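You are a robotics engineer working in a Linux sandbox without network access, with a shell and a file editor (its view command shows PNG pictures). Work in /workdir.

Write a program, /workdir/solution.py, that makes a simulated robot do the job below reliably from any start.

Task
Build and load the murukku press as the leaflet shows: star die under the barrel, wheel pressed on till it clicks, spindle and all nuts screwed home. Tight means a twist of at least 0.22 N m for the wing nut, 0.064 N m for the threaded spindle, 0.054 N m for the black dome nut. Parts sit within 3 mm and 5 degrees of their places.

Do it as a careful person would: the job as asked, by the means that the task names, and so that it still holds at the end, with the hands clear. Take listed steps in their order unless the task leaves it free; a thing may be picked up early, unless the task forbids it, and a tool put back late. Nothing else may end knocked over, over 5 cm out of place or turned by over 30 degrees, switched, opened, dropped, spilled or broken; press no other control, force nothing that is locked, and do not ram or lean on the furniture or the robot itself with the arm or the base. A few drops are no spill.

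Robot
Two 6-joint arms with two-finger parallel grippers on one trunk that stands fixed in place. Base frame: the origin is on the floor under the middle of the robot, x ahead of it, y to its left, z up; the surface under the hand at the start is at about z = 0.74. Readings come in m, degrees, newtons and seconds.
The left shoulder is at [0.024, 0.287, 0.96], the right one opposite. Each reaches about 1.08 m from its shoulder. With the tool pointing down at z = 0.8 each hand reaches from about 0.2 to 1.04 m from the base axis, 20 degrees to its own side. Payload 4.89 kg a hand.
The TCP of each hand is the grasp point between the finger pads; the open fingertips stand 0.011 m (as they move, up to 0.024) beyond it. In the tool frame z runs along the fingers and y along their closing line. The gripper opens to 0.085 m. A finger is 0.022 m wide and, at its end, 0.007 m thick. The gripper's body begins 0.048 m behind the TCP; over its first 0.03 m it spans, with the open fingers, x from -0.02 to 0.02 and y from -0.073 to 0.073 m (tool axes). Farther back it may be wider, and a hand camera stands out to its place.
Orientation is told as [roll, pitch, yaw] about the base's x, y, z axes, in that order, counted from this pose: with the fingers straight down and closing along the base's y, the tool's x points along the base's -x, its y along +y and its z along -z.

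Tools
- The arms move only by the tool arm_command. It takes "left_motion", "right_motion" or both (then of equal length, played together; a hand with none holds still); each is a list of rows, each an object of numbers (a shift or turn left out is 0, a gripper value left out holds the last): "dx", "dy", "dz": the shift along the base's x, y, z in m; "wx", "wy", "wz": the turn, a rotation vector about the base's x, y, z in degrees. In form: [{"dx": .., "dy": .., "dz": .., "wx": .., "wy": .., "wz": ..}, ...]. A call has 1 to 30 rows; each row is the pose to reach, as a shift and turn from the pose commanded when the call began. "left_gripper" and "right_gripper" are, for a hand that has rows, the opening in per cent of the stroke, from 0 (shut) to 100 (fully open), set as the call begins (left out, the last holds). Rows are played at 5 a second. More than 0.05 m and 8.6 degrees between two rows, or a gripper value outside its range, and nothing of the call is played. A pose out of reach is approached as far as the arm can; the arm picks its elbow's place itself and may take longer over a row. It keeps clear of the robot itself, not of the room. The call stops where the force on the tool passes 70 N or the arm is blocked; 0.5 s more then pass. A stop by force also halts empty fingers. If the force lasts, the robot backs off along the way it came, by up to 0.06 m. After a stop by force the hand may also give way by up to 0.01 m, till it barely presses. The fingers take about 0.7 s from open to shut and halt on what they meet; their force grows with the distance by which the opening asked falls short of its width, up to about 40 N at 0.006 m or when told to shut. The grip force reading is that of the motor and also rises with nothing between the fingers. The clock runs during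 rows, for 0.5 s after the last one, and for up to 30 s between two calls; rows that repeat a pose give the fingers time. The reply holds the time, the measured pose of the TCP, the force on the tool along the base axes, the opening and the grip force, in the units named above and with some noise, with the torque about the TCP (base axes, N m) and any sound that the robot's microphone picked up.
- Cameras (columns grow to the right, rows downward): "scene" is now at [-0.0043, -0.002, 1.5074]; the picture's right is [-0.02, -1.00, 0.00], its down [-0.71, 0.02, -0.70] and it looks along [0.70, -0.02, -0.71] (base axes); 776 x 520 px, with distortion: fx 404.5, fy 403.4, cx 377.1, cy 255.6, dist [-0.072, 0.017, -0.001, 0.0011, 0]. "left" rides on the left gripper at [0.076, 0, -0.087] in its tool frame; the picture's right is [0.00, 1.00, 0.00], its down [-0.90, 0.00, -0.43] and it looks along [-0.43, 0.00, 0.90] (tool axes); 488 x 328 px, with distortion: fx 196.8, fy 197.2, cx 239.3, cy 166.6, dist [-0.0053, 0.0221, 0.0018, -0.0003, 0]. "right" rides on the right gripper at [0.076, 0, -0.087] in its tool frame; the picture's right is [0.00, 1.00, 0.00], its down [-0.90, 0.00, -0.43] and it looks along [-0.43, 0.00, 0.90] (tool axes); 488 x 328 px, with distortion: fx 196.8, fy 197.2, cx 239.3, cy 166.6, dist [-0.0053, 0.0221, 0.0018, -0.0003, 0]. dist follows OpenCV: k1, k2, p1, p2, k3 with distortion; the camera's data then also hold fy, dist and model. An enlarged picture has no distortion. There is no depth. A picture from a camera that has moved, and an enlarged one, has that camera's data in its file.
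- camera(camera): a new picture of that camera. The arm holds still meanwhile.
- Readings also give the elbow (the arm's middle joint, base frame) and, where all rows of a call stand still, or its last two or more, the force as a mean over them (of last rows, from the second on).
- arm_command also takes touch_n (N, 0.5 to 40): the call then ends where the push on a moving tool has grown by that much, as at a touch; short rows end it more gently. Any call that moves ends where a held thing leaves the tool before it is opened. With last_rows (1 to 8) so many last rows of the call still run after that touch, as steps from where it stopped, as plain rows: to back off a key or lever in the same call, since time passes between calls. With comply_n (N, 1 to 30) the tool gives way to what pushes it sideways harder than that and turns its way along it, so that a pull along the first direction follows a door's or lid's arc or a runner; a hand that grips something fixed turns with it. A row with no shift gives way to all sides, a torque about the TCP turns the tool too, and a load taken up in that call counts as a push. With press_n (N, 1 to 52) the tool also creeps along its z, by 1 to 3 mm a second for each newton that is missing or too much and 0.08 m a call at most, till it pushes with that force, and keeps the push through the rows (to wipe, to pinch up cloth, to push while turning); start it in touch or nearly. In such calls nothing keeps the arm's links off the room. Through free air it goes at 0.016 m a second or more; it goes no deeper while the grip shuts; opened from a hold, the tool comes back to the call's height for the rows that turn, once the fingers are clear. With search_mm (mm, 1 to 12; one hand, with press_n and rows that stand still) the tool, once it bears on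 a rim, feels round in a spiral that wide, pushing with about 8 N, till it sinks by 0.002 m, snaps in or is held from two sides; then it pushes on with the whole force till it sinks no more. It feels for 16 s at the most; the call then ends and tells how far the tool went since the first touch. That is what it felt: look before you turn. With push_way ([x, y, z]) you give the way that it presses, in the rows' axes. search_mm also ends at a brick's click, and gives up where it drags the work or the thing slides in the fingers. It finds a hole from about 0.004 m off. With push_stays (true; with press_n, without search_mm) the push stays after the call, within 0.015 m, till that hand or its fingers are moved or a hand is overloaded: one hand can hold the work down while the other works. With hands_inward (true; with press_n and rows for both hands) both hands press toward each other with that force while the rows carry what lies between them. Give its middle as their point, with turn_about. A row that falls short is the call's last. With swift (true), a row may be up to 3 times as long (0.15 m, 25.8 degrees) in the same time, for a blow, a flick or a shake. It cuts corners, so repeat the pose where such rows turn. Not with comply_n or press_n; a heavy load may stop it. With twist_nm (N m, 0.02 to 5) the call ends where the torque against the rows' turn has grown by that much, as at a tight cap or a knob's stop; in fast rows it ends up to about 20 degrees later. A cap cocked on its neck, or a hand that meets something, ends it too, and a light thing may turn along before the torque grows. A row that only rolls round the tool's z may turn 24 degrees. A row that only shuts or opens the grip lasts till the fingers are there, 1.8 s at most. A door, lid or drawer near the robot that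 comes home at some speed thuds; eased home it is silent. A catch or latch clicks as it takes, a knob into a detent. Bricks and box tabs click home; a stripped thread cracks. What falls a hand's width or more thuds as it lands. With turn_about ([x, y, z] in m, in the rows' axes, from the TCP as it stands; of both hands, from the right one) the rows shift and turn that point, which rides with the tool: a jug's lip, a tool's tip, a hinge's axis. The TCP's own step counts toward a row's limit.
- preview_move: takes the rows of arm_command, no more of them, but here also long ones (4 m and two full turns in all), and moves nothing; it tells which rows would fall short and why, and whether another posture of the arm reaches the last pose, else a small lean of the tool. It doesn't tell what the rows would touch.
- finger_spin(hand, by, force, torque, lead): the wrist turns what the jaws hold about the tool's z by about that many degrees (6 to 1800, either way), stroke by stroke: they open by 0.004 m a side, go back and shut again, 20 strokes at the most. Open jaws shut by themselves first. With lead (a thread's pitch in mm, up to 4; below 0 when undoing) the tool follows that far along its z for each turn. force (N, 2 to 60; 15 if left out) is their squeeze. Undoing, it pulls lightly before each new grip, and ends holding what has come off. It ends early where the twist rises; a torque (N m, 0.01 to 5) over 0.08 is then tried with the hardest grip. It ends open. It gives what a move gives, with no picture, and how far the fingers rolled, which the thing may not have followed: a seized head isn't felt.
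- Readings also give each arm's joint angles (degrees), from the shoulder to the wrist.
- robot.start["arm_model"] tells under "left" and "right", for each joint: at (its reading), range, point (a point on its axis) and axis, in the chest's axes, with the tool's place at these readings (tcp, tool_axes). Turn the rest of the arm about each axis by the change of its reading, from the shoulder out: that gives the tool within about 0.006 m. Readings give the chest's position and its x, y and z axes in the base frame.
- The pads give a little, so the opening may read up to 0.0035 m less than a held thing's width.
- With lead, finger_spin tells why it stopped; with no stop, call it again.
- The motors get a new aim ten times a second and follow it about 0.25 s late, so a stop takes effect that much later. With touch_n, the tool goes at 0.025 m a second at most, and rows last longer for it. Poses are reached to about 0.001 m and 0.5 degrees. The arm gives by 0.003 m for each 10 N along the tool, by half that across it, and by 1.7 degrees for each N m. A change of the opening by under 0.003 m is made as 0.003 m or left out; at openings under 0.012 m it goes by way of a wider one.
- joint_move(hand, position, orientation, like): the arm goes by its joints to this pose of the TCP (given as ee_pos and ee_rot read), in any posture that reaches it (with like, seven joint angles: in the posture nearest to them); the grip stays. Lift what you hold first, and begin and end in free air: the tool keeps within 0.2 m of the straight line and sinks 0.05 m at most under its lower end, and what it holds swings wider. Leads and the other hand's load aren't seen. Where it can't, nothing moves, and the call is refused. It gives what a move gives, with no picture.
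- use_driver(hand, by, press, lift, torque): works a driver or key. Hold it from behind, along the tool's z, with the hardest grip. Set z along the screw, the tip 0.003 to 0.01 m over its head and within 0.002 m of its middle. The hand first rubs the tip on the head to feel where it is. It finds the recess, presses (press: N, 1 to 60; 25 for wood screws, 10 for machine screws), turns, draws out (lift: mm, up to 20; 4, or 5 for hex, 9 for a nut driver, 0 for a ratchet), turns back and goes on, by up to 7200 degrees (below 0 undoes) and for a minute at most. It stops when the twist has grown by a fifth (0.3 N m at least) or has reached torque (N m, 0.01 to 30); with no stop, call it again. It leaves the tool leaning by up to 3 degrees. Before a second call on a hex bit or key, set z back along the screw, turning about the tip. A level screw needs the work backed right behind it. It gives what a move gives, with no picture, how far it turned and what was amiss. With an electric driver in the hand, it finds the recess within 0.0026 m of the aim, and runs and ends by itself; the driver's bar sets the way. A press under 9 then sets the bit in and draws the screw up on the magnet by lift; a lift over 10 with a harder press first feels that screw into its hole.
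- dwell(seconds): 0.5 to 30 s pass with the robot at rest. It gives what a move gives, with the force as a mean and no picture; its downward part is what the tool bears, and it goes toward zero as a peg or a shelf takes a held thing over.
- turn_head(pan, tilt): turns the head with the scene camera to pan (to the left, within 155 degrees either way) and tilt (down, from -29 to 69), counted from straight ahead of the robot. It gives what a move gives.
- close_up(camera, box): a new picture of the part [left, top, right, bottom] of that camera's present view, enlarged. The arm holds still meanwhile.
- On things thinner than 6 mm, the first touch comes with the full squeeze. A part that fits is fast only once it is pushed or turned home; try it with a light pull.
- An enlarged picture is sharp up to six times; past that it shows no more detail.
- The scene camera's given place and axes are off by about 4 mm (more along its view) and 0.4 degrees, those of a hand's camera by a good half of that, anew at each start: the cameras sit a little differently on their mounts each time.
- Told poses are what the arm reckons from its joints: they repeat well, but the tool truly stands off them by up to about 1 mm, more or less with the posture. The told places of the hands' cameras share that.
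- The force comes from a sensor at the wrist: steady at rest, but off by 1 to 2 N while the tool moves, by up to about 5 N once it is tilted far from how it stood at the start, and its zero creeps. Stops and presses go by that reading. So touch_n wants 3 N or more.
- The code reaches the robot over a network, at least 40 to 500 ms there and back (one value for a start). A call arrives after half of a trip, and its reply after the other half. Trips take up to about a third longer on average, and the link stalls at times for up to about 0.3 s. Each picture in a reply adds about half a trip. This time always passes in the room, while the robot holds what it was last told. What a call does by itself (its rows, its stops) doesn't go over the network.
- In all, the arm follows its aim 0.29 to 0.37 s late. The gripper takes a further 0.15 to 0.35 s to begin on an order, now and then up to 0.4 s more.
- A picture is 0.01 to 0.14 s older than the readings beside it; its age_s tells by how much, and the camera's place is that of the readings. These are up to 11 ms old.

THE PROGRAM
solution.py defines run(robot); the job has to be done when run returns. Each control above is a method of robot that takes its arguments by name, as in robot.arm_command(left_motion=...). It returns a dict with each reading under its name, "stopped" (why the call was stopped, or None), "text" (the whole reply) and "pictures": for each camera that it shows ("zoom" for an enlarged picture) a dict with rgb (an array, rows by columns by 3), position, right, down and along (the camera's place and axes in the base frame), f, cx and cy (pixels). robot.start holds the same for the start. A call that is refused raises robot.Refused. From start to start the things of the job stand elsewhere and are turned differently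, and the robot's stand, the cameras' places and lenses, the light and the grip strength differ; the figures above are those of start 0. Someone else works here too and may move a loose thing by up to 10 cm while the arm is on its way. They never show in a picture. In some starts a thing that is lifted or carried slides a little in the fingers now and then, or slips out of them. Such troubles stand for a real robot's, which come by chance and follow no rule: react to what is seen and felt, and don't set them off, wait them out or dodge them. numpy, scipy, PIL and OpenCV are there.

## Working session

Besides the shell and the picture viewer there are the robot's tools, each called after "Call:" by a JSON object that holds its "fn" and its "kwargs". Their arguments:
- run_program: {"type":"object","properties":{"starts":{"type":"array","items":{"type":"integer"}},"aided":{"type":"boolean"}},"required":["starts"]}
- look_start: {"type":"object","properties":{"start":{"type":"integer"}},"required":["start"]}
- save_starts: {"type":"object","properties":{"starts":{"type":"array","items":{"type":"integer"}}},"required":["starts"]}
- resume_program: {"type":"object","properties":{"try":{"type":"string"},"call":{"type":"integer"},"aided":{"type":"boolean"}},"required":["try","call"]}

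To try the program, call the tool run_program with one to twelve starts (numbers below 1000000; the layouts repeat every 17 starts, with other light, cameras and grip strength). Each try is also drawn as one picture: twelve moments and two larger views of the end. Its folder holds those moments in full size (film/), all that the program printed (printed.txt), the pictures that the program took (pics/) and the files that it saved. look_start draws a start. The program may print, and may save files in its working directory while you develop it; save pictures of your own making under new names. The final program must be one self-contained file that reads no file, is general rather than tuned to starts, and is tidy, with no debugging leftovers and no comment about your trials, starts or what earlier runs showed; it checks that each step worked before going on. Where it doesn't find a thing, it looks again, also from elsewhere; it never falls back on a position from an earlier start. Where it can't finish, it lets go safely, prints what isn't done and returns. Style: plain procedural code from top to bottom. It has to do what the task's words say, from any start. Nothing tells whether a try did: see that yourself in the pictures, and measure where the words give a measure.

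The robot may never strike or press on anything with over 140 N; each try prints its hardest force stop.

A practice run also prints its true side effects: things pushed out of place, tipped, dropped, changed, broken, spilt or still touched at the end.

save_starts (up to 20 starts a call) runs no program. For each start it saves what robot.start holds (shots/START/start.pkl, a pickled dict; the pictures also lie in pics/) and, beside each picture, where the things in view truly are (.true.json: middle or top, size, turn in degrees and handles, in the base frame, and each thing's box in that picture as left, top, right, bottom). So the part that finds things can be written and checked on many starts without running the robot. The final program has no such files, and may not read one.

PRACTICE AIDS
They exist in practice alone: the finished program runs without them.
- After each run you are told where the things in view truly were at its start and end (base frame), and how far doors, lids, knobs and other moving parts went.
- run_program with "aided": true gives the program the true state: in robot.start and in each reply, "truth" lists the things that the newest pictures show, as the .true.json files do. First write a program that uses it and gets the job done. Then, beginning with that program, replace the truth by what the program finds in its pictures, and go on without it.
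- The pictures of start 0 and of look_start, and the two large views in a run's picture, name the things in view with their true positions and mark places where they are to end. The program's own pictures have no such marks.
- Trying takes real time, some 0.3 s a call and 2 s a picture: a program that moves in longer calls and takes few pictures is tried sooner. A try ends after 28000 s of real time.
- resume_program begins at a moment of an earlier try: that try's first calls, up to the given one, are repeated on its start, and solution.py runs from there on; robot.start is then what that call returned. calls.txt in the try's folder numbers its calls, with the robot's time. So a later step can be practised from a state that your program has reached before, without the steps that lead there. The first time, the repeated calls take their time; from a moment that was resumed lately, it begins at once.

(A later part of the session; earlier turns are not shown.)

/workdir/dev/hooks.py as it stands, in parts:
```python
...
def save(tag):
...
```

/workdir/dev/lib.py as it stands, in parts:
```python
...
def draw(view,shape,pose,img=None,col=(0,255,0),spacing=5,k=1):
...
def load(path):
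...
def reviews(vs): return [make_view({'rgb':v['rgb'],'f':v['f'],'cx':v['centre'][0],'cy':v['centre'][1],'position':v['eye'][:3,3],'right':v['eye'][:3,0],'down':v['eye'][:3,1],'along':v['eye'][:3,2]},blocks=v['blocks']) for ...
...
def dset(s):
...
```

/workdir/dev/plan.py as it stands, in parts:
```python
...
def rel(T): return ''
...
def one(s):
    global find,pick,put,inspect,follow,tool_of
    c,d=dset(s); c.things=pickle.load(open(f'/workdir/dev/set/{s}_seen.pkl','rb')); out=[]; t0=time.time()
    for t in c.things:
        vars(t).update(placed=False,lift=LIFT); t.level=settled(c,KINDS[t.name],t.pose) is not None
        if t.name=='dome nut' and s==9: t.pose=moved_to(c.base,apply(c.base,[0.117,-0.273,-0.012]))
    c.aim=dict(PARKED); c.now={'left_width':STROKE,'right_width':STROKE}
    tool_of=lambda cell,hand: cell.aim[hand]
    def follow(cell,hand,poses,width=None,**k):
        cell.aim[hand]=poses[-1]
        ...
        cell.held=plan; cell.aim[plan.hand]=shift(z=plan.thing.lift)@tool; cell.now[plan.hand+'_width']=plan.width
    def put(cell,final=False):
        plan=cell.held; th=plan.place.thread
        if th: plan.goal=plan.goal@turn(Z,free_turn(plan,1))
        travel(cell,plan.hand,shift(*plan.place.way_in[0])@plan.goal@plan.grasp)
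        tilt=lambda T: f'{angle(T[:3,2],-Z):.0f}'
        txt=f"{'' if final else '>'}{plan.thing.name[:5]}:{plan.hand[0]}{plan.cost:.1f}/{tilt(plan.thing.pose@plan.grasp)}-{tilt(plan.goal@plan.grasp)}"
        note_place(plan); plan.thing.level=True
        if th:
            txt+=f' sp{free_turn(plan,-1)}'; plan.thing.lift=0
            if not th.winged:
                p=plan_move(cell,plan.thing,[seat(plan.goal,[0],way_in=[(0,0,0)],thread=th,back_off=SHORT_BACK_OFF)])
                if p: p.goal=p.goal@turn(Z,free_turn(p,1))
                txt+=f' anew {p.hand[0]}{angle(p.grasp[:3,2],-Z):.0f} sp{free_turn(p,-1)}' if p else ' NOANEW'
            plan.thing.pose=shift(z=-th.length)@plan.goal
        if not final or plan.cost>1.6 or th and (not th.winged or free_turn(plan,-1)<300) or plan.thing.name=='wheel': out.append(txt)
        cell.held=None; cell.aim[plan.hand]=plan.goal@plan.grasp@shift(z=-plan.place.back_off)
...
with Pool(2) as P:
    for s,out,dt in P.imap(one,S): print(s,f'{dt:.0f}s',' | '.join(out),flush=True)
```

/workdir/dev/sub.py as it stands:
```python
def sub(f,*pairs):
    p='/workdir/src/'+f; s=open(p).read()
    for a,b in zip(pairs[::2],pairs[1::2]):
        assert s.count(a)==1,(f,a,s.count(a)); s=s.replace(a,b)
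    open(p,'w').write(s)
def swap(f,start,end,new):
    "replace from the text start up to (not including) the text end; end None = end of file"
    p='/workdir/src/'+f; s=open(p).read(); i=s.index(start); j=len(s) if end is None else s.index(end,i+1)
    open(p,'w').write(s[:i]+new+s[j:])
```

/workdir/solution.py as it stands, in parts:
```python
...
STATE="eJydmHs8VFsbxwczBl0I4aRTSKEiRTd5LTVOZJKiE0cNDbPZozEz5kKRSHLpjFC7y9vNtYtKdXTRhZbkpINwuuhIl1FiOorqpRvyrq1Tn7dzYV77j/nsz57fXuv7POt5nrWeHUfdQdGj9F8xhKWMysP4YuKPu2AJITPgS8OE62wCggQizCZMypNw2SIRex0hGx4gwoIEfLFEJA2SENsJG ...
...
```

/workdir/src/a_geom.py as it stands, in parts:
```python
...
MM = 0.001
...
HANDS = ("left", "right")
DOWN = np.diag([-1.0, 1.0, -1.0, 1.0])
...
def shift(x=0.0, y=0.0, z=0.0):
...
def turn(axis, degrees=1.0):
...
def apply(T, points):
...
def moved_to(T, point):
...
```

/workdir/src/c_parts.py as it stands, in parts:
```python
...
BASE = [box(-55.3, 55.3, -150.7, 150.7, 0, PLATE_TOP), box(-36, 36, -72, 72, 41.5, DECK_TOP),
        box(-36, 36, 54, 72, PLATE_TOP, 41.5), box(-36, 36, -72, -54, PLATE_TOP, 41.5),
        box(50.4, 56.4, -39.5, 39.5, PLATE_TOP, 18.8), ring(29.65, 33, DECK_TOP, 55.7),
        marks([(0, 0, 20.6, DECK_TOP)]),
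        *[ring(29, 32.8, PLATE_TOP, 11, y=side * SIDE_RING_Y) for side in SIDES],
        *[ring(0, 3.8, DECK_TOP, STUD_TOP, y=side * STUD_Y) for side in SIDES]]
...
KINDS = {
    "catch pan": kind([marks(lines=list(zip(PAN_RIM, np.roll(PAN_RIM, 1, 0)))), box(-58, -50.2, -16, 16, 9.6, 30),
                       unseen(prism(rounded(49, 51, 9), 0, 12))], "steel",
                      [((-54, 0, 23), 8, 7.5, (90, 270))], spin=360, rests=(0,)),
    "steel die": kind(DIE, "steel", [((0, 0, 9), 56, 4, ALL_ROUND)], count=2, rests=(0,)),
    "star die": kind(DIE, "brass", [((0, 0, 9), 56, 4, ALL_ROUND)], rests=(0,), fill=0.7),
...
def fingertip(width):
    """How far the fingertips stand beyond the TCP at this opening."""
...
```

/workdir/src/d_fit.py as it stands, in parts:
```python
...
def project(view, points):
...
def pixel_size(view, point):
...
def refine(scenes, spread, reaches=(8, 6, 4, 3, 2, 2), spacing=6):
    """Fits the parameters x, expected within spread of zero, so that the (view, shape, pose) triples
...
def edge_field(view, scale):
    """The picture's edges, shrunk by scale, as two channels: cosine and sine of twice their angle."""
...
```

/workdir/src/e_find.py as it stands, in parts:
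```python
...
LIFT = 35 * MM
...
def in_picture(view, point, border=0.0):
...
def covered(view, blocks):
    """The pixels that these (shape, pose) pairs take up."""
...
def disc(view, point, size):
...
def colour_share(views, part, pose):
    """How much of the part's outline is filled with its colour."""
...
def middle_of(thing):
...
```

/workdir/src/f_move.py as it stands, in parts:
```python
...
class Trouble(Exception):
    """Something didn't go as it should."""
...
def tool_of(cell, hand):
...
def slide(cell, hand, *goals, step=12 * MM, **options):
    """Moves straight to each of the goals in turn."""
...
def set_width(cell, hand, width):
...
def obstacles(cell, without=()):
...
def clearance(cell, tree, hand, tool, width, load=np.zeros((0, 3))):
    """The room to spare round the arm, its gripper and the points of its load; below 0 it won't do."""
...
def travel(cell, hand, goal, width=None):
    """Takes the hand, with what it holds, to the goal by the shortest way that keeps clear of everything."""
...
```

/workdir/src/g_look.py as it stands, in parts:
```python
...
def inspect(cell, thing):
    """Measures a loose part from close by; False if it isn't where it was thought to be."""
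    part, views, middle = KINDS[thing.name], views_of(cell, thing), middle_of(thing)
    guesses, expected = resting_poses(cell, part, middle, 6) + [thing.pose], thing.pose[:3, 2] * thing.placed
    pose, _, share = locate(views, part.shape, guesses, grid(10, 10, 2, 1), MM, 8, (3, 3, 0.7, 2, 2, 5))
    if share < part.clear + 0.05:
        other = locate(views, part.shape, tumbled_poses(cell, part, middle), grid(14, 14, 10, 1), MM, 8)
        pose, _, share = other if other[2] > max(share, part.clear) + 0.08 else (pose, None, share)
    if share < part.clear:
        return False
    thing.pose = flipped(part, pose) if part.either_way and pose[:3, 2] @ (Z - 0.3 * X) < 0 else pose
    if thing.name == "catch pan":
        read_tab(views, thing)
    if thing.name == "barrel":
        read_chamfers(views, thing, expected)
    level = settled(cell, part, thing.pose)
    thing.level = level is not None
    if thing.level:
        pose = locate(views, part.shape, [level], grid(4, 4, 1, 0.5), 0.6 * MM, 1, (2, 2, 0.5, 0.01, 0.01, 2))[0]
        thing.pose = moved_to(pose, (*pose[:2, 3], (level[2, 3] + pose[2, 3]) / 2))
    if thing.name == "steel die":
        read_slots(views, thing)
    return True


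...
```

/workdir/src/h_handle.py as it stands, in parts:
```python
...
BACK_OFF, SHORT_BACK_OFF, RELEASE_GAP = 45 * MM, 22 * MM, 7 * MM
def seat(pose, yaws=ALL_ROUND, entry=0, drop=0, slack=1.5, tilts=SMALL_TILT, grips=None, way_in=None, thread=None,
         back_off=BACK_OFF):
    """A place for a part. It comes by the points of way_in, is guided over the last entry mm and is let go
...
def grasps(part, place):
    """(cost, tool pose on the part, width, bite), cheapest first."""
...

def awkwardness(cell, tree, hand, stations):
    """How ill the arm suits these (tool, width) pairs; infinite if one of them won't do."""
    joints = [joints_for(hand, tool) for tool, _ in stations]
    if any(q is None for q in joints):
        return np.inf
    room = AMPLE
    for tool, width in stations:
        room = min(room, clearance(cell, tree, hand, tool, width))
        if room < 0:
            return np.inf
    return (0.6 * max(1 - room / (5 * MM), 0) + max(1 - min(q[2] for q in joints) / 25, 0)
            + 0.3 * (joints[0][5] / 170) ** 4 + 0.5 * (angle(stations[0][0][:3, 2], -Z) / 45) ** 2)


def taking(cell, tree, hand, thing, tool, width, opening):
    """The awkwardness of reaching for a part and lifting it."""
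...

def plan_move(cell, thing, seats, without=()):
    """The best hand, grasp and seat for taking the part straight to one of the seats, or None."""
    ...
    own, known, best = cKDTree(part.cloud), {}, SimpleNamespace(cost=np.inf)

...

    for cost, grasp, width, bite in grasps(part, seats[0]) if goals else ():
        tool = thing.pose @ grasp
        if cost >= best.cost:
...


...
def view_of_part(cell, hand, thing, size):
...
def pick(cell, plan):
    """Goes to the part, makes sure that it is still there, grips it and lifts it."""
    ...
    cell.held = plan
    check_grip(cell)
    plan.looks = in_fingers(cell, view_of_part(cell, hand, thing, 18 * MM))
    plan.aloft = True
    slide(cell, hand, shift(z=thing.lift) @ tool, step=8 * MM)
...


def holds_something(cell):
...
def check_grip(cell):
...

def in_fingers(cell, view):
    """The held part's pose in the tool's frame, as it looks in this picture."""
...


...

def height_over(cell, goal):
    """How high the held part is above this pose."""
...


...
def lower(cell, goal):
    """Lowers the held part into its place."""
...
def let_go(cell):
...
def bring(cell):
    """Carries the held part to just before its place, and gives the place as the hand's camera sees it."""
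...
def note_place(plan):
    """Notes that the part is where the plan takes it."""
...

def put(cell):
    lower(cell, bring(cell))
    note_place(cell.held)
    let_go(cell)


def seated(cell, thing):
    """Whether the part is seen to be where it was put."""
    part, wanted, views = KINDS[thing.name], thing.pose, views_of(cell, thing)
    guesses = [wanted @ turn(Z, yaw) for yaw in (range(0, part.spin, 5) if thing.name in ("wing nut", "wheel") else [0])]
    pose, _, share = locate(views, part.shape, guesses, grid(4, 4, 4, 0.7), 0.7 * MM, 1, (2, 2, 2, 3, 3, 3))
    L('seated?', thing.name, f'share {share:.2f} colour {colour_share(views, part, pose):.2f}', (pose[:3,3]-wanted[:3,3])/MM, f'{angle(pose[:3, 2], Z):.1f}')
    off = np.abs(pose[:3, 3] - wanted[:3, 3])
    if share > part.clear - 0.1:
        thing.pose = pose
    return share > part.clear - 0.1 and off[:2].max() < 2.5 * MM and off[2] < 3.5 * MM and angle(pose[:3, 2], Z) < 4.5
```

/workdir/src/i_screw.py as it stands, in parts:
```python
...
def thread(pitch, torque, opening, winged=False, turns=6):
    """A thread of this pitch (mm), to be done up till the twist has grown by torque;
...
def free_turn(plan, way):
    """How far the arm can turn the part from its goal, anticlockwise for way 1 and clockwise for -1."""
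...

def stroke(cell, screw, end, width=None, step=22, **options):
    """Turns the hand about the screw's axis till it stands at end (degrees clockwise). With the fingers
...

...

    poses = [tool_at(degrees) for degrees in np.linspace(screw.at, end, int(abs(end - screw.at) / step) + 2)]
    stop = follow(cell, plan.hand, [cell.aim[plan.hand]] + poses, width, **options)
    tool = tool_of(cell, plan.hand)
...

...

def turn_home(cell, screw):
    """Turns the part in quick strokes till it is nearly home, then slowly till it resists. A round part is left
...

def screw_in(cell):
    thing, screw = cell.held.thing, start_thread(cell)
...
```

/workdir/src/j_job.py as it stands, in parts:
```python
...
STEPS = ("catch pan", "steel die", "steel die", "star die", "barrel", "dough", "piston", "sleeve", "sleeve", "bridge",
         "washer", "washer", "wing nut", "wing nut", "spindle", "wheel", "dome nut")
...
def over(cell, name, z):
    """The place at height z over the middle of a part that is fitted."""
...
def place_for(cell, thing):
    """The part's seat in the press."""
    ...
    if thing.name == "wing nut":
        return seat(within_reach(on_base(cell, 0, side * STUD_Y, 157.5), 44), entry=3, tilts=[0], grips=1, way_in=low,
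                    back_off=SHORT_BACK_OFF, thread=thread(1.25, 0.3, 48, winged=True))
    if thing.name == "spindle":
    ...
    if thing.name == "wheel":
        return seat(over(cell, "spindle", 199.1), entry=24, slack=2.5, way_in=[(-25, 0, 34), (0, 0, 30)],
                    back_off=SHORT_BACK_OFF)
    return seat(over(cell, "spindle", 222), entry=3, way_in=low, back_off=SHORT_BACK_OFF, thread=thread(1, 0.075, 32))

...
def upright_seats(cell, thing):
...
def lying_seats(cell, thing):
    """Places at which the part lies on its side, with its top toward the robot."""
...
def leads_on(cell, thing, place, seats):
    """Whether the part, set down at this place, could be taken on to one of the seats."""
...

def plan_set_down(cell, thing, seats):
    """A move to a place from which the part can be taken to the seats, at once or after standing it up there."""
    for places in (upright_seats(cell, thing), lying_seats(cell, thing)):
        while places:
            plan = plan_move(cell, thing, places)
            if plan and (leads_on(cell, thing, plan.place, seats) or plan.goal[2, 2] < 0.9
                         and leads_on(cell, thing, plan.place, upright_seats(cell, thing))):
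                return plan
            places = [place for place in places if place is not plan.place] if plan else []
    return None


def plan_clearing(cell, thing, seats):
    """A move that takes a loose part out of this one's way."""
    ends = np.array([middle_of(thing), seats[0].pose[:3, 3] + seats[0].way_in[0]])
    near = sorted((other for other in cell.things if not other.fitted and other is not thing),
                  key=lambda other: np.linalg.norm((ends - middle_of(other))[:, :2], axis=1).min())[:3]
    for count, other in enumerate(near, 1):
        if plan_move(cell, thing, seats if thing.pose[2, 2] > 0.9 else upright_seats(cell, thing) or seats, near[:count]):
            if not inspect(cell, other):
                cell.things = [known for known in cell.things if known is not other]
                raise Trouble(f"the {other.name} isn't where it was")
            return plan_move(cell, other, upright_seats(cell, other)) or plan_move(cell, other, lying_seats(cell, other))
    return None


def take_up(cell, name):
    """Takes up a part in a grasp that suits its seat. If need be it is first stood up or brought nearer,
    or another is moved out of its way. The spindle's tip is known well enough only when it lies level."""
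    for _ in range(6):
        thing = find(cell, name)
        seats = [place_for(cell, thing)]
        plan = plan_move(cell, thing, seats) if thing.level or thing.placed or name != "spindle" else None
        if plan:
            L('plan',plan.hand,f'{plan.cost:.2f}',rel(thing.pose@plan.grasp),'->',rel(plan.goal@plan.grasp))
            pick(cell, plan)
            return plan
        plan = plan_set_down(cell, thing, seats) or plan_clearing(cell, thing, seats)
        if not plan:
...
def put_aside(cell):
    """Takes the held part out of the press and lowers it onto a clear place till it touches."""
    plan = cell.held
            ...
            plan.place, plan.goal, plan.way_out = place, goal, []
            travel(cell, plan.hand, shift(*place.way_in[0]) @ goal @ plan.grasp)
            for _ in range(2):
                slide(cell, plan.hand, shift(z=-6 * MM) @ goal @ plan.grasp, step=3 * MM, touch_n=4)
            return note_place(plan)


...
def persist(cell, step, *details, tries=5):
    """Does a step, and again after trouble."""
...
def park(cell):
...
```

```bash
cd /workdir; pkill -f dev/plan.py; python3 - <<'E'
exec(open('/workdir/dev/sub.py').read())
# ---- slide detection by comparing pictures
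swap('h_handle.py','def in_fingers(cell, view):','def height_over(','''def has_slid(cell, view):
    """Whether the held part has moved in the hand's picture since it was gripped."""
    before, pose = cell.held.looks
    point, reach = pose[:3, 3], 15
    scale = max(0.3 * MM / pixel_size(before, point), 1)
    part, fingers = (cv2.dilate(covered(before, blocks), disc(before, point, 2.5 * MM))
                     for blocks in ([(KINDS[cell.held.thing.name].shape, pose)], before["blocks"][:2]))
    zoom = view["f"] / before["f"]
    tone = cv2.warpAffine(view["tone"], np.c_[zoom * np.eye(2), view["centre"] - zoom * before["centre"]],
                          part.shape[::-1], flags=cv2.WARP_INVERSE_MAP | cv2.INTER_LINEAR, borderMode=cv2.BORDER_REPLICATE)
    old, new = edge_field(before, scale), edge_field({"tone": tone}, scale)
    old *= cv2.resize(np.float32(part > fingers), old.shape[1::-1])[..., None]
    match = cv2.matchTemplate(np.pad(new, ((reach, reach), (reach, reach), (0, 0))), old, cv2.TM_CCORR)
    moved = np.linalg.norm(np.array(np.unravel_index(match.argmax(), match.shape)) - reach)
    L(f'slid {moved * scale * pixel_size(before, point) / MM:.1f} {match.max() / np.sum(old * old):.2f} {match[reach, reach] / np.sum(old * old):.2f}')
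    return moved * scale * pixel_size(before, point) > MM and match.max() > 1.15 * match[reach, reach]


def sight(cell):
    """One picture shows whether the part has slid in the fingers, and how far the press is off its noted place."""
    plan = cell.held
    plan.thing.pose = tool_of(cell, plan.hand) @ inverse(plan.grasp)
    view = view_of_part(cell, plan.hand, plan.thing, 18 * MM)
    if has_slid(cell, view):
        raise Trouble(f"the {plan.thing.name} has slid in the fingers")
    view["blocks"].append((KINDS[plan.thing.name].shape, plan.thing.pose))
    standing = [(BASE, cell.base)] + [(KINDS[thing.name].shape, thing.pose) for thing in cell.things if thing.fitted]
    x, _ = refine(lambda x: [(view | {"eye": shift(*-x * MM) @ view["eye"]}, *item) for item in standing],
                  (1, 1, 0.4), (8, 6, 4, 3, 2))
    L('base off',x)
    return x * MM


''')
sub('h_handle.py','''    plan.looks = in_fingers(cell, view_of_part(cell, hand, thing, 18 * MM))
''','''    thing.pose = tool_of(cell, hand) @ inverse(plan.grasp)
    plan.looks = view_of_part(cell, hand, thing, 18 * MM), thing.pose
''',
'''def put(cell):
    lower(cell, bring(cell))
    note_place(cell.held)
    let_go(cell)
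''','''def put(cell):
    lower(cell, bring(cell))
    note_place(cell.held)
    let_go(cell)


def set_down(cell):
    """Lowers the held part onto a clear place till it touches."""
    plan = cell.held
    travel(cell, plan.hand, shift(*plan.place.way_in[0]) @ plan.goal @ plan.grasp)
    for _ in range(3):
        if height_over(cell, plan.goal) > 1.5 * MM:
            slide(cell, plan.hand, shift(z=-1.5 * MM) @ plan.goal @ plan.grasp, step=4 * MM, touch_n=4)
    note_place(plan)
    let_go(cell)
''',
# ---- rough grasps
'''def awkwardness(cell''','''def rough_grasps(part, pose):
    """The same for grasps from above across the part just as it lies, which do for moving it to a better place."""
    points, found = apply(pose, part.cloud), []
    x, y, _ = apply(pose, part.middle)
    for yaw, lean, height in itertools.product(range(0, 360, 10), (0, 20, -20), (3, 7, 11)):
        tips = moved_to(turn(Z, yaw) @ turn(Y, lean) @ DOWN, (x, y, points[:, 2].min() + height * MM))
        local = apply(inverse(tips), points)
        local = local[(np.abs(local[:, 0]) < 10 * MM) & (np.abs(local[:, 2] + 16 * MM) < 14 * MM)]
        if len(local) and 6 * MM < np.ptp(local[:, 1]) < 65 * MM:
            low, high = local[:, 1].min(), local[:, 1].max()
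            one, other = (local[np.abs(local[:, 1] - side) < 0.7 * MM][:, ::2] for side in (low, high))
            if np.max([one.min(0) - other.max(0), other.min(0) - one.max(0)]) < 0.1 * (high - low):
                found.append((abs(lean) / 40 + height / 10 + (high - low) / (50 * MM),
                              inverse(pose) @ tips @ shift(0, (low + high) / 2, -fingertip(high - low)), high - low, 0))
    return sorted(found, key=lambda choice: choice[0])


def awkwardness(cell''',
'def plan_move(cell, thing, seats, without=()):','def plan_move(cell, thing, seats, without=(), rough=False):',
'''    for cost, grasp, width, bite in grasps(part, seats[0]) if goals else ():
''','''    for cost, grasp, width, bite in (rough_grasps(part, thing.pose) if rough else grasps(part, seats[0])) if goals else ():
''')
swap('j_job.py','def plan_set_down(','def take_up(','''def plan_set_down(cell, thing, seats):
    """A move to a place from which the part can be taken to the seats, at once or after standing it up there."""
    for rough, places in itertools.product((False, True), (upright_seats(cell, thing), lying_seats(cell, thing))):
        while places:
            plan = plan_move(cell, thing, places, rough=rough)
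            if plan and (leads_on(cell, thing, plan.place, seats) or plan.goal[2, 2] < 0.9
                         and leads_on(cell, thing, plan.place, upright_seats(cell, thing))):
                return plan
            places = [place for place in places if place is not plan.place] if plan else []
    return None


def plan_away(cell, thing, without=()):
    """Any move to a clear place."""
    plans = (plan_move(cell, thing, places, without, rough) for rough, places in itertools.product(
        (False, True), (upright_seats(cell, thing), lying_seats(cell, thing))))
    return next((plan for plan in plans if plan), None)


def plan_clearing(cell, thing, seats):
    """A move that takes a loose part out of this one's way."""
    ends = np.array([middle_of(thing), seats[0].pose[:3, 3] + seats[0].way_in[0]])
    near = sorted((other for other in cell.things if not other.fitted and other is not thing),
                  key=lambda other: np.linalg.norm((ends - middle_of(other))[:, :2], axis=1).min())[:3]
    for count, other in enumerate(near, 1):
        if plan_move(cell, thing, seats, near[:count]) or thing.pose[2, 2] < 0.9 and plan_away(cell, thing, near[:count]):
            if not inspect(cell, other):
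                cell.things = [known for known in cell.things if known is not other]
                raise Trouble(f"the {other.name} isn't where it was")
            return plan_away(cell, other)
    return None


''')
sub('j_job.py','''        pick(cell, plan)
        put(cell)
    raise''','''        pick(cell, plan)
        set_down(cell)
    raise''',
'''            travel(cell, plan.hand, shift(*place.way_in[0]) @ goal @ plan.grasp)
            for _ in range(2):
                slide(cell, plan.hand, shift(z=-6 * MM) @ goal @ plan.grasp, step=3 * MM, touch_n=4)
            return note_place(plan)
''','''            return set_down(cell)
''',
'"""Takes the held part out of the press and lowers it onto a clear place till it touches."""','"""Takes the held part out of the press and sets it down on a clear place."""',
'''thread=thread(1.25, 0.3, 48, winged=True))''','''thread=thread(1.25, 0.33, 48, winged=True))''',
'over(cell, "spindle", 199.1)','over(cell, "spindle", 200.3)',
'''    return seat(over(cell, "spindle", 222), entry=3, way_in=low, back_off=SHORT_BACK_OFF, thread=thread(1, 0.075, 32))''',
'''    return seat(over(cell, "spindle", 224), slack=2.5, way_in=low, back_off=SHORT_BACK_OFF, thread=thread(1, 0.08, 32))''',
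'entry=3, tilts=[0], grips=1, way_in=low,','entry=3, slack=2, tilts=[0], grips=1, way_in=low,')
# ---- screwing
swap('i_screw.py','def turn_home(','def screw_in(','''def twist_at(cell, screw, end, width=None):
    """Turns the hand to end and reads the twist there."""
    stroke(cell, screw, end, width, step=22 if width else 10, pause=3)
    return cell.now[cell.held.hand + "_torque"] @ screw.axis[:3, 2]


def turn_home(cell, screw):
    """Turns the part in quick strokes till it is nearly home, then step by step till the twist is well over the one
    that is wanted. On a round part the pads slide before the twist gets too great."""
    span, near = free_turn(cell.held, -1), screw.degrees - 30
    lap, guard = (180, {"twist_nm": 0.2}) if screw.winged else (span, {})
    while screw.turned < near - 5:
        if screw.at > lap - 2:
            stroke(cell, screw, screw.at - lap, screw.opening)
        if stroke(cell, screw, min(lap, screw.at + near - screw.turned), 0, **guard):
            break
    while screw.turned < screw.degrees + 720:
        zero, twists = twist_at(cell, screw, screw.at % 180 if screw.winged else 0, screw.opening), [0, 0]
        set_width(cell, cell.held.hand, 0)
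        while screw.at < span - 20:
            step = 20 if not screw.winged else 10 if twists[-1] < 0.07 else 4
            twists.append(twist_at(cell, screw, screw.at + step) - zero)
            L('twist', f'{screw.turned:.0f} {twists[-1]:.2f}')
            if (twists[-1] if screw.winged else np.median(twists[-3:])) > screw.torque:
                if screw.turned < screw.degrees - 270:
                    raise Trouble(f"the {cell.held.thing.name} has stuck before it is home")
                return
    raise Trouble(f"the {cell.held.thing.name} doesn't get tight")


''')
sub('i_screw.py','def stroke(cell, screw, end, width=None, step=22, **options):','def stroke(cell, screw, end, width=None, step=22, pause=0, **options):',
'''    stop = follow(cell, plan.hand, [cell.aim[plan.hand]] + poses, width, **options)''','''    stop = follow(cell, plan.hand, [cell.aim[plan.hand]] * (width is not None) + poses + poses[-1:] * pause, width, **options)''',
'''        check_grip(cell)
        screw.axis''','''        if not holds_something(cell):
            raise Trouble(f"the fingers don't hold the {plan.thing.name}")
        screw.axis''')
sub('g_look.py','''    if share < part.clear + 0.05:
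''','''    if share < part.clear + 0.05 and colour_share(views, part, pose) > 0.25 * part.fill:
''')
E
grep -n "stroke(cell, screw, min(free" src/i_screw.py; sed -i 's/def put(cell,final=False):/def set_down(cell): put(cell)\n    def put(cell,final=False):/; s/global find,pick,put,/global find,pick,put,set_down,/; s/P.imap(one/P.imap_unordered(one/' dev/plan.py
cat > /tmp/d3.py <<'E'
import cProfile,pstats,signal,sys
src=open('/workdir/dev/plan.py').read().split('S=[int')[0]
exec(src)
def L(*a): print(*a,flush=True)
def h(*a): raise KeyboardInterrupt
signal.signal(signal.SIGALRM,h); signal.alarm(int(sys.argv[2]))
p=cProfile.Profile()
try: p.runcall(lambda: print(one(int(sys.argv[1]))))
except KeyboardInterrupt:
    import traceback; print(traceback.format_exc()[-1500:])
pstats.Stats(p).sort_stats('cumtime').print_stats(22)
E
OMP_NUM_THREADS=1 python3 /tmp/d3.py 4 150 2>&1 | cut -c1-150 | grep -v '^$'
```

```text
64:        stroke(cell, screw, min(free_turn(plan, -1), 180), step=8, twist_nm=0.25, press_n=5, push_way=[0, 0, -1])
setdown plan dough right 0.00  ->  part 
plan left 0.11  -> 
plan left 0.64  -> 
plan right 0.60  -> 
plan left 0.88  -> 
plan left 0.22  -> 
plan right 0.68  -> 
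setdown plan piston left 3.01  ->  part 
plan left 0.53  -> 
plan right 1.33  -> 
plan right 0.83  -> 
plan left 0.75  -> 
plan right 1.63  -> 
plan right 0.97  -> 
setdown plan wing nut left 4.21  ->  part 
plan left 1.07  -> 
setdown plan wing nut left 4.97  ->  part 
plan right 1.34  -> 
setdown plan spindle left 2.87  ->  part 
plan right 2.33  -> 
plan right 0.45  -> 
plan right 2.30  -> 
(4, ['>dough:r0.0/0-0', '>pisto:l3.0/37-50', 'washe:r1.6/11-10', '>wing :l4.2/51-40', '>wing :l5.0/34-55', '>spind:l2.9/32-23', 'spind:r2.3/63-20 sp13
         84771186 function calls (84770186 primitive calls) in 120.902 seconds
   Ordered by: cumulative time
   List reduced from 245 to 22 due to restriction <22>
   ncalls  tottime  percall  cumtime  percall filename:lineno(function)
        1    0.001    0.001  120.902  120.902 /tmp/d3.py:8(<lambda>)
        1    0.000    0.000  120.901  120.901 <string>:8(one)
       38    0.967    0.025  112.124    2.951 /workdir/src/h_handle.py:87(plan_move)
       17    0.012    0.001  107.100    6.300 /workdir/src/j_job.py:137(take_up)
    64319    0.561    0.000  101.831    0.002 /workdir/src/h_handle.py:44(awkwardness)
   113377   31.003    0.000   90.670    0.001 /workdir/src/f_move.py:83(clearance)
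    40433    0.313    0.000   74.894    0.002 /workdir/src/h_handle.py:58(taking)
        5    0.010    0.002   28.951    5.790 /workdir/src/j_job.py:104(plan_set_down)
    23886    0.338    0.000   28.691    0.001 /workdir/src/h_handle.py:65(leaving)
   508514   10.161    0.000   23.547    0.000 /workdir/src/a_geom.py:95(joints_for)
1002703/1001723    0.291    0.000   20.183    0.000 {built-in method builtins.min}
   566885    0.923    0.000   19.776    0.000 /workdir/src/f_move.py:97(<genexpr>)
   453595    1.340    0.000   17.490    0.000 /workdir/src/e_find.py:67(ground)
  1884404    4.794    0.000   16.606    0.000 /workdir/src/a_geom.py:25(turn)
   453606    5.487    0.000   16.151    0.000 /workdir/src/e_find.py:62(on_board)
       22    0.011    0.000   14.240    0.647 <string>:25(put)
   455100    1.224    0.000   11.463    0.000 /workdir/src/b_shapes.py:54(between)
   122349    1.997    0.000   10.212    0.000 /workdir/src/a_geom.py:85(arm_frames)
    56/44    0.035    0.001    8.424    0.191 /workdir/src/f_move.py:134(travel)
  1884404    8.420    0.000    8.420    0.000 {Rodrigues}
  3960660    7.127    0.000    7.127    0.000 {method 'reduce' of 'numpy.ufunc' objects}
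  1068659    6.684    0.000    6.790    0.000 /workdir/src/a_geom.py:31(apply)
```

```bash
cd /workdir; cat > dev/m1.py <<'E'
def dev_main(cell):
    if not STATE:
        persist(cell, get_ready, tries=2); save('ready')
        for t in cell.things: L('seen',t.name,rel(t.pose))
    done=sum(t.fitted for t in cell.things)
    try:
        for name in STEPS[done:]:
            L('=====',name)
            persist(cell, fit, name); save(name.replace(' ',''))
        print('DONE')
    except Trouble as t:
        print('STOP',name,t)
    park(cell)
E
python3 dev/build.py dev/m1.py; (OMP_NUM_THREADS=1 timeout 3000 python3 dev/plan.py > /tmp/plan.txt 2>&1 &) ; sleep 560; cat /tmp/plan.txt
```

```text
1903 lines
2 57s >dough:l2.5/55-35 | pisto:r1.6/10-20 | >wing :r3.5/59-30 | >wing :r5.8/25-65 | >spind:r2.8/23-23 | spind:r2.2/63-20 sp275 anew r0 sp325 | wheel:r0.0/0-0 | dome :r0.7/1-0 sp325 anew l0 sp330
1 90s >dough:r0.0/0-0 | barre:l2.9/60-30 | washe:l1.7/15-15 | >wing :r1.2/0-1 | >wing :r3.8/60-30 | >wing :r4.8/16-15 | >wing :l3.8/60-30 | wing :r1.6/0-2 sp325 | >spind:r2.8/43-43 | spind:l2.5/58-25 sp160 anew l5 sp190 | wheel:r0.7/5-15 | dome :l1.6/9-10 sp150 anew l10 sp155
3 63s dough:l3.3/60-30 | 
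   !!wing nut: there is no way to take the wing nut (4s) | >wing :r4.8/14-15 | >wing :r3.7/60-30 | 
   !!wing nut: there is no way to take the wing nut (4s) | 
   !!wing nut: there is no way to take the wing nut (4s) | [  31.1171 -437.5852   -4.2591] tilt 84 dir -155
 | spind:r2.5/58-25 sp220 anew r0 sp325 | wheel:r0.1/17-0 | dome :l0.8/0-0 sp325 anew l0 sp325
4 97s >dough:r0.0/0-0 | >pisto:l3.0/37-50 | washe:r1.6/11-10 | >wing :l4.2/51-40 | >wing :l5.0/34-55 | >spind:l2.9/32-23 | spind:r2.3/63-20 sp135 anew l15 sp140 | wheel:r0.5/10-10 | dome :r2.3/20-20 sp130 anew l15 sp125
5 76s 
   !!wing nut: there is no way to take the wing nut (6s) | >wing :r4.1/56-35 | 
   !!wing nut: there is no way to take the wing nut (6s) | 
   !!wing nut: there is no way to take the wing nut (6s) | [-244.3374 -315.0754   -3.7693] tilt 83 dir 55
 | >spind:r3.5/2-2 | spind:l2.4/58-25 sp200 anew l0 sp325 | wheel:r0.3/5-5 | dome :l0.9/0-0 sp325 anew l0 sp325
6 66s >wing :r3.6/60-30 | >wing :l3.8/61-30 | >spind:r3.5/2-2 | spind:r2.2/63-20 sp160 anew r5 sp190 | wheel:r0.2/5-5 | dome :r1.4/15-15 sp155 anew r10 sp155
7 77s washe:r1.6/10-10 | >wing :r4.7/41-50 | >wing :r3.5/65-25 | >spind:r4.6/12-17 | spind:r2.3/63-20 sp135 anew l15 sp140 | wheel:r0.5/8-10 | dome :l2.5/19-20 sp130 anew r15 sp125
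8 78s >wing :r3.8/61-30 | >wing :r5.8/19-70 | >spind:r2.9/19-18 | spind:r2.2/63-20 sp255 anew l0 sp330 | wheel:r0.0/0-0 | >dome :l1.3/0-1 | dome :r0.9/0-0 sp325 anew r0 sp325 | (32s)
9 64s >wing :r4.5/39-50 | >wing :l1.4/0-1 | >wing :l4.1/50-40 | >spind:r2.8/43-43 | spind:r2.2/63-20 sp255 anew l0 sp330 | wheel:r0.0/0-0 | dome :r0.9/0-0 sp325 anew r0 sp325
10 66s >wing :l5.7/29-60 | >wing :r0.9/5-5 | >spind:r2.7/37-43 | spind:r2.2/63-20 sp215 anew l0 sp330 | wheel:r0.1/18-0 | dome :l1.0/1-0 sp330 anew l0 sp330
12 69s >dough:l2.5/55-35 | >wing :l3.8/61-30 | >wing :r2.7/0-19 | >wing :r3.7/60-30 | spind:r2.1/63-20 sp185 anew l0 sp330 | wheel:l0.2/0-0 | dome :l1.0/0-0 sp330 anew r5 sp245
13 65s >pisto:l0.0/0-0 | >wing :r4.3/44-45 | >wing :r3.5/59-30 | >spind:r2.9/16-18 | spind:l2.4/58-25 sp200 anew l0 sp325 | wheel:r0.4/14-5 | dome :l0.8/0-0 sp325 anew l0 sp325
```

```bash
cd /workdir; cat > /tmp/d4.py <<'E'
exec(open('/workdir/dev/lib.py').read())
ims=[]
for s,p in ((3,(31,-437)),(5,(-244,-315))):
    c,d=dset(s); c.things=pickle.load(open(f'/workdir/dev/set/{s}_seen.pkl','rb'))
    for t in c.things: vars(t).update(placed=False,lift=LIFT)
    t=min(c.things,key=lambda t:np.linalg.norm((inverse(c.base)@t.pose)[:2,3]*1000-p)); part=KINDS[t.name]
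    print(d.keys(),rel(c,t.pose),t.pose[:3,0].round(2)); pts=apply(inverse(c.base)@t.pose,part.cloud)*1000; print(pts.min(0),pts.max(0))
    G=rough_grasps(part,t.pose); tree=obstacles(c,[t]); print(len(G))
    for cost,g,w,b in G[:200:8]:
        T=t.pose@g; print(f'{cost:.2f} {w*1000:.1f}',rel(c,T),[round(1000*clearance(c,tree,'right',T,x),1) for x in (w,w+RELEASE_GAP)])
    vs=reviews(d['wide']) if 'wide' in d else []
    vs=[v for v in vs if in_picture(v,middle_of(t),20)]
    for v in vs[:2]:
        u,w=project(v,middle_of(t)).astype(int); im=draw(v,part.shape,t.pose,k=5,spacing=2); im=np.pad(im,((200,200),(200,200),(0,0)))[w*5:w*5+400,u*5:u*5+400]; ims.append(im)
cv2.imwrite('v/m.png',np.hstack(ims)[:,:,::-1])
E
OMP_NUM_THREADS=1 python3 /tmp/d4.py
```

```text
dict_keys(['base', 'leaflet', 'survey', 'parts', 'truth']) [  31.1 -437.6   -4.3] tilt 84.0 dir -155 yaw 112 [-0.33  0.83  0.46]
[   7.9122 -460.3091  -12.5108] [  34.7263 -426.8314    7.2983]
50
0.89 29.5 [  21.6 -443.5   14.9] tilt 180.0 dir 129 yaw -20 [-1000.0, -1000.0]
1.18 19.1 [  19.1 -433.7   14. ] tilt 160.0 dir -60 yaw -60 [np.float64(-13.0), np.float64(-12.6)]
1.54 22.1 [  21.5 -437.6   23.4] tilt 180.0 dir 129 yaw -170 [np.float64(-2.8), np.float64(-2.4)]
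1.68 23.8 [  30.  -437.    17.8] tilt 160.0 dir -170 yaw -170 [np.float64(-9.0), np.float64(-8.5)]
1.92 15.9 [  18.3 -433.1   22.1] tilt 160.0 dir -40 yaw -40 [np.float64(-5.0), np.float64(-4.7)]
2.05 22.6 [  29.9 -436.4   21.9] tilt 160.0 dir -170 yaw -170 [np.float64(-5.0), np.float64(-4.5)]
2.18 29.2 [  23.6 -432.9   21.4] tilt 160.0 dir -120 yaw -120 [np.float64(-5.0), np.float64(-4.3)]
dict_keys(['base', 'leaflet', 'survey', 'parts', 'truth']) [-244.3 -315.1   -3.8] tilt 82.9 dir 55 yaw 143 [-0.76  0.57 -0.32]
[-252.9466 -319.8463  -11.9639] [-220.1766 -289.7385    5.8994]
68
0.91 30.7 [-236.3 -306.6   15.3] tilt 179.9 dir 131 yaw 100 [np.float64(-10.5), np.float64(-9.7)]
1.31 30.7 [-236.3 -306.6   19.3] tilt 179.9 dir 131 yaw 100 [np.float64(-6.5), np.float64(-5.7)]
1.42 30.9 [-231.  -303.4   13.8] tilt 160.0 dir -170 yaw -170 [np.float64(-12.6), np.float64(-11.9)]
1.62 25.8 [-234.1 -309.7   23.7] tilt 179.9 dir 131 yaw 60 [np.float64(-2.5), np.float64(-1.9)]
1.75 27.5 [-247.2 -307.6   18.1] tilt 160.0 dir 10 yaw -170 [np.float64(-0.4), np.float64(-2.4)]
1.84 32.0 [-232.5 -301.6   17.7] tilt 160.0 dir -140 yaw -140 [np.float64(-8.6), np.float64(-7.9)]
1.98 19.1 [-246.7 -311.3   22.6] tilt 160.0 dir 10 yaw -170 [np.float64(3.6), np.float64(1.4)]
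2.12 26.0 [-230.4 -301.1   22.2] tilt 160.0 dir -110 yaw 70 [np.float64(-4.6), np.float64(-4.1)]
2.20 30.1 [-234.5 -314.7   21.9] tilt 160.0 dir 100 yaw 100 [np.float64(-4.6), np.float64(-3.9)]Traceback (most recent call last):
  File "/tmp/d4.py", line 15, in <module>
    cv2.imwrite('v/m.png',np.hstack(ims)[:,:,::-1])
                          ~~~~~~~~~^^^^^
    return _nx.concatenate(arrs, 1, dtype=dtype, casting=casting)
           ~~~~~~~~~~~~~~~^^^^^^^^^^^^^^^^^^^^^^^^^^^^^^^^^^^^^^^
ValueError: need at least one array to concatenate
```

```bash
cd /workdir; sed -i "s/vs=reviews(d\['wide'\]) if 'wide' in d else \[\]/vs=reviews(d['survey'])/; s/^    for cost,g,w,b in G.*/    for cost,g,w,b in []:/" /tmp/d4.py; OMP_NUM_THREADS=1 python3 /tmp/d4.py >/dev/null; tail -n 9 /tmp/plan.txt | grep -E -A4 "^(11|14|15|16) "
```

```text
14 61s >wing :r4.8/4-5 | >wing :r3.7/60-30 | >wing :r3.8/61-30 | >spind:r2.9/23-23 | spind:r2.2/63-20 sp320 anew r0 sp330 | wheel:r0.0/0-0 | dome :r0.8/1-0 sp330 anew r0 sp330
15 64s >wing :r4.2/49-40 | >wing :r4.4/45-45 | >spind:r3.0/4-13 | spind:l2.3/63-20 sp320 anew l0 sp330 | wheel:l0.0/0-0 | dome :l0.9/0-0 sp330 anew l0 sp330
16 92s steel:r2.0/3-25 | washe:r1.6/10-10 | >wing :l4.3/51-40 | 
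   !!wing nut: there is no way to take the wing nut (3s) | 
   !!wing nut: there is no way to take the wing nut (3s) | [107.2091 -60.153    8.0615] tilt 89 dir 97
 | >spind:r2.9/30-23 | spind:l2.4/58-25 sp145 anew l15 sp135 | wheel:r0.5/10-10 | dome :r2.6/20-20 sp130 anew l15 sp125
```

View /workdir/v/m.png

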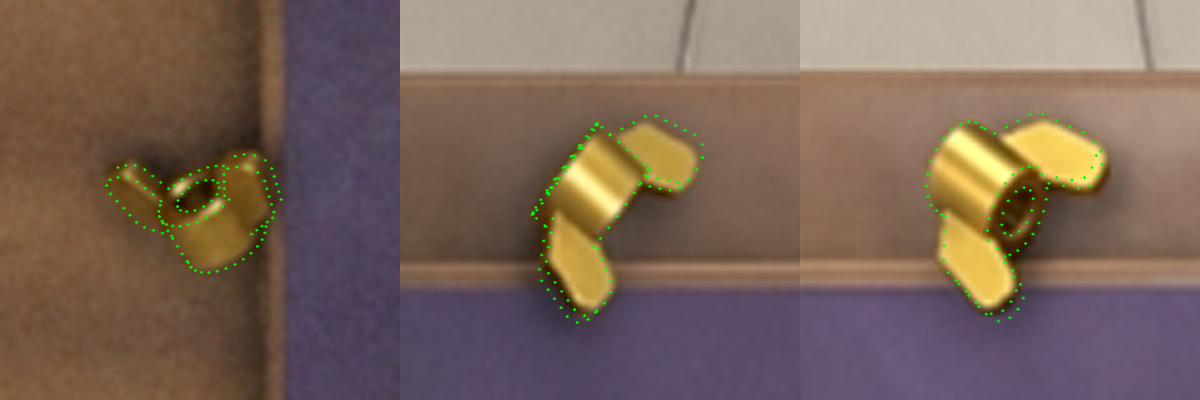

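```bash
cd /workdir; python3 - <<'E'
exec(open('/workdir/dev/sub.py').read())
swap('h_handle.py','def rough_grasps(','def awkwardness(','''def rough_grasps(part, pose):
    """The same for grasps across the part just as it lies, which do for moving it to a better place."""
    points, found = apply(pose, part.cloud), []
    for yaw, lean, cant in itertools.product(range(0, 360, 10), (0, 20, -20, 40, -40), (0, 15, -15, 30, -30)):
        frame = shift(*apply(pose, part.middle)) @ turn(Z, yaw) @ turn(X, cant) @ turn(Y, lean) @ DOWN
        local = apply(inverse(frame), points)
        for aside, bite in itertools.product(MM * np.array([0, 5, -5, 10, -10]), MM * np.array([6, 3, 0])):
            near = local[(np.hypot(np.maximum(np.abs(local[:, 0] - aside) - 5.5 * MM, 0),
                                   np.maximum(local[:, 2] - bite + 5.5 * MM, 0)) < 4 * MM) & (local[:, 2] > bite - 30 * MM)]
            low, high = near[:, 1].min(initial=1), near[:, 1].max(initial=-1)
            if 6 * MM < high - low < 65 * MM:
                one, other = (near[np.abs(near[:, 1] - side) < 0.7 * MM][:, ::2] for side in (low, high))
                skew = np.linalg.norm(np.max([one.min(0) - other.max(0), other.min(0) - one.max(0), (0, 0)], 0)) / (high - low)
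                if skew < 0.2:
                    grasp = inverse(pose) @ frame @ shift(aside, (low + high) / 2, bite - fingertip(high - low))
                    found.append((5 * skew + (abs(lean) + abs(cant)) / 60 + (abs(aside) - bite) / (15 * MM), grasp, high - low, 0))
    return sorted(found, key=lambda choice: choice[0])


''')
E
cat > /tmp/d5.py <<'E'
exec(open('/workdir/dev/lib.py').read())
for s,p in ((3,(31,-437)),(5,(-244,-315)),(16,(107,-60))):
    c,d=dset(s); c.things=pickle.load(open(f'/workdir/dev/set/{s}_seen.pkl','rb'))
    for t in c.things: vars(t).update(placed=False,lift=LIFT)
    for name in STEPS[:12]:
        t=next(t for t in c.things if t.name==name and not t.fitted); t.slotted=getattr(t,'slotted',not any(o.fitted and o.name==name for o in c.things))
        t.pose=place_for(c,t).pose; t.fitted=True
    t=min(c.things,key=lambda t:np.linalg.norm((inverse(c.base)@t.pose)[:2,3]*1000-p)); part=KINDS[t.name]
    t0=time.time(); G=rough_grasps(part,t.pose); print(s,len(G),time.time()-t0); tree=obstacles(c,[t])
    ok=[(cost,g,w,h) for cost,g,w,b in G for h in HANDS if taking(c,tree,h,t,t.pose@g,w,w+RELEASE_GAP)<np.inf]; print(len(ok),time.time()-t0)
    for cost,g,w,h in ok[:6]: print(f'  {cost:.2f} {w*1000:.1f} {h}',rel(c,t.pose@g),' on part',(apply(g,(0,0,fingertip(w)))*1000).round(1),g[:3,1].round(2),g[:3,2].round(2))
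    t0=time.time(); plan=plan_set_down(c,t,[place_for(c,t)]); print(time.time()-t0)
    if plan: print(plan.hand,plan.cost,plan.width,rel(c,t.pose@plan.grasp),'->',rel(c,plan.goal))
E
OMP_NUM_THREADS=1 python3 /tmp/d5.py; grep -A4 "^11 " /tmp/plan.txt; ps aux | grep plan.py | wc -l
```

```text
3 6734 0.6951069831848145
538 7.879712820053101
  0.13 13.3 right [  28. -445.   19.] tilt 180.0 dir 129 yaw -70  on part [-5.9 -0.1  5.8] [0.03 0.13 0.99] [-0.46  0.88 -0.1 ]
  0.13 13.3 right [  28. -445.   19.] tilt 180.0 dir 129 yaw 110  on part [-5.9 -0.1  5.8] [-0.03 -0.13 -0.99] [-0.46  0.88 -0.1 ]
  0.25 31.4 right [  24.8 -443.2   21. ] tilt 165.0 dir 150 yaw -120  on part [ 2.7  0.6 11.8] [0.79 0.18 0.58] [-0.26  0.96  0.05]
  0.25 31.4 right [  24.8 -443.2   21. ] tilt 165.0 dir 150 yaw 60  on part [ 2.7  0.6 11.8] [-0.79 -0.18 -0.58] [-0.26  0.96  0.05]
  0.33 13.0 right [  28.1 -444.9   22. ] tilt 180.0 dir 129 yaw -70  on part [-4.6 -2.8  5.9] [0.03 0.13 0.99] [-0.46  0.88 -0.1 ]
  0.33 13.0 right [  28.1 -444.9   22. ] tilt 180.0 dir 129 yaw 110  on part [-4.6 -2.8  5.9] [-0.03 -0.13 -0.99] [-0.46  0.88 -0.1 ]
27.41094422340393
right 0.8791898519205242 0.013271565002156593 [  30.7 -448.4   22. ] tilt 180.0 dir 129 yaw 120 -> [-147.5 -338.7    8.2] tilt 90.0 dir -140 yaw 130
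5 6904 0.7113583087921143
848 12.35203504562378
  0.25 35.5 left [-243.7 -301.2   20. ] tilt 165.1 dir -50 yaw -140  on part [ 1.5  0.  10.2] [0.97 0.03 0.22] [ 0.07 -0.98 -0.19]
  0.25 35.5 right [-243.7 -301.2   20. ] tilt 165.1 dir -50 yaw -140  on part [ 1.5  0.  10.2] [0.97 0.03 0.22] [ 0.07 -0.98 -0.19]
  0.25 27.7 left [-240.1 -306.3   22.4] tilt 165.0 dir -30 yaw -120  on part [-4.9 -0.4 10.4] [ 0.99  0.07 -0.11] [ 0.06 -0.99 -0.1 ]
  0.25 27.7 right [-240.1 -306.3   22.4] tilt 165.0 dir -30 yaw -120  on part [-4.9 -0.4 10.4] [ 0.99  0.07 -0.11] [ 0.06 -0.99 -0.1 ]
  0.25 31.2 left [-241.6 -307.    21.8] tilt 165.0 dir 0 yaw -90  on part [-2.9 -0.3 11.9] [ 0.81  0.08 -0.58] [ 0.11 -0.99  0.03]
  0.25 31.2 right [-241.6 -307.    21.8] tilt 165.0 dir 0 yaw -90  on part [-2.9 -0.3 11.9] [ 0.81  0.08 -0.58] [ 0.11 -0.99  0.03]
39.801995038986206
left 0.9489739018962742 0.03116327252024853 [-241.6 -307.    21.8] tilt 165.0 dir 0 yaw 90 -> [-177.5   98.7    8.5] tilt 90.0 dir 140 yaw -130
16 7498 0.732877254486084
104 6.177824974060059
  0.52 17.3 right [107.  -58.9  26.3] tilt 155.1 dir 55 yaw -165  on part [-7.1 -4.6  9.1] [0.21 0.25 0.95] [-0.28 -0.91  0.3 ]
  0.58 20.7 right [102.5 -59.8  31.7] tilt 164.9 dir 40 yaw -50  on part [-0.9 -0.5  4.5] [ 0.81 -0.25 -0.52] [-0.22 -0.97  0.13]
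  0.60 35.4 right [102.9 -57.6  25. ] tilt 140.0 dir 80 yaw -100  on part [-0.7 -1.5 17.7] [ 0.95 -0.01  0.3 ] [-0.19 -0.77  0.61]
  0.60 35.4 right [102.9 -57.6  25. ] tilt 140.0 dir 80 yaw 80  on part [-0.7 -1.5 17.7] [-0.95  0.01 -0.3 ] [-0.19 -0.77  0.61]
  0.70 31.7 right [100.7 -65.3  26.7] tilt 140.0 dir 80 yaw 80  on part [ 2.4 -0.  10.6] [-0.95  0.01 -0.3 ] [-0.19 -0.77  0.61]
  0.70 31.7 right [100.7 -65.3  26.7] tilt 140.0 dir 80 yaw -100  on part [ 2.4 -0.  10.6] [ 0.95 -0.01  0.3 ] [-0.19 -0.77  0.61]
21.831721782684326
right 1.7995164341225687 0.015306790953289184 [105.4 -60.5  31.9] tilt 155.1 dir 55 yaw -165 -> [-132.5  143.7    8.1] tilt 90.1 dir 140 yaw -130
11 238s >wing :r4.4/44-45 | >wing :r4.7/38-50 | >spind:r2.5/38-48 | spind:l2.3/63-20 sp320 anew l0 sp330 | wheel:r0.0/0-0 | 
   !!dome nut: there is no way to take the dome nut (92s) | 
   !!dome nut: there is no way to take the dome nut (92s) | [-213.354  -471.729     2.6791] tilt 178 dir -124

14 61s >wing :r4.8/4-5 | >wing :r3.7/60-30 | >wing :r3.8/61-30 | >spind:r2.9/23-23 | spind:r2.2/63-20 sp320 anew r0 sp330 | wheel:r0.0/0-0 | dome :r0.8/1-0 sp330 anew r0 sp330
1
```

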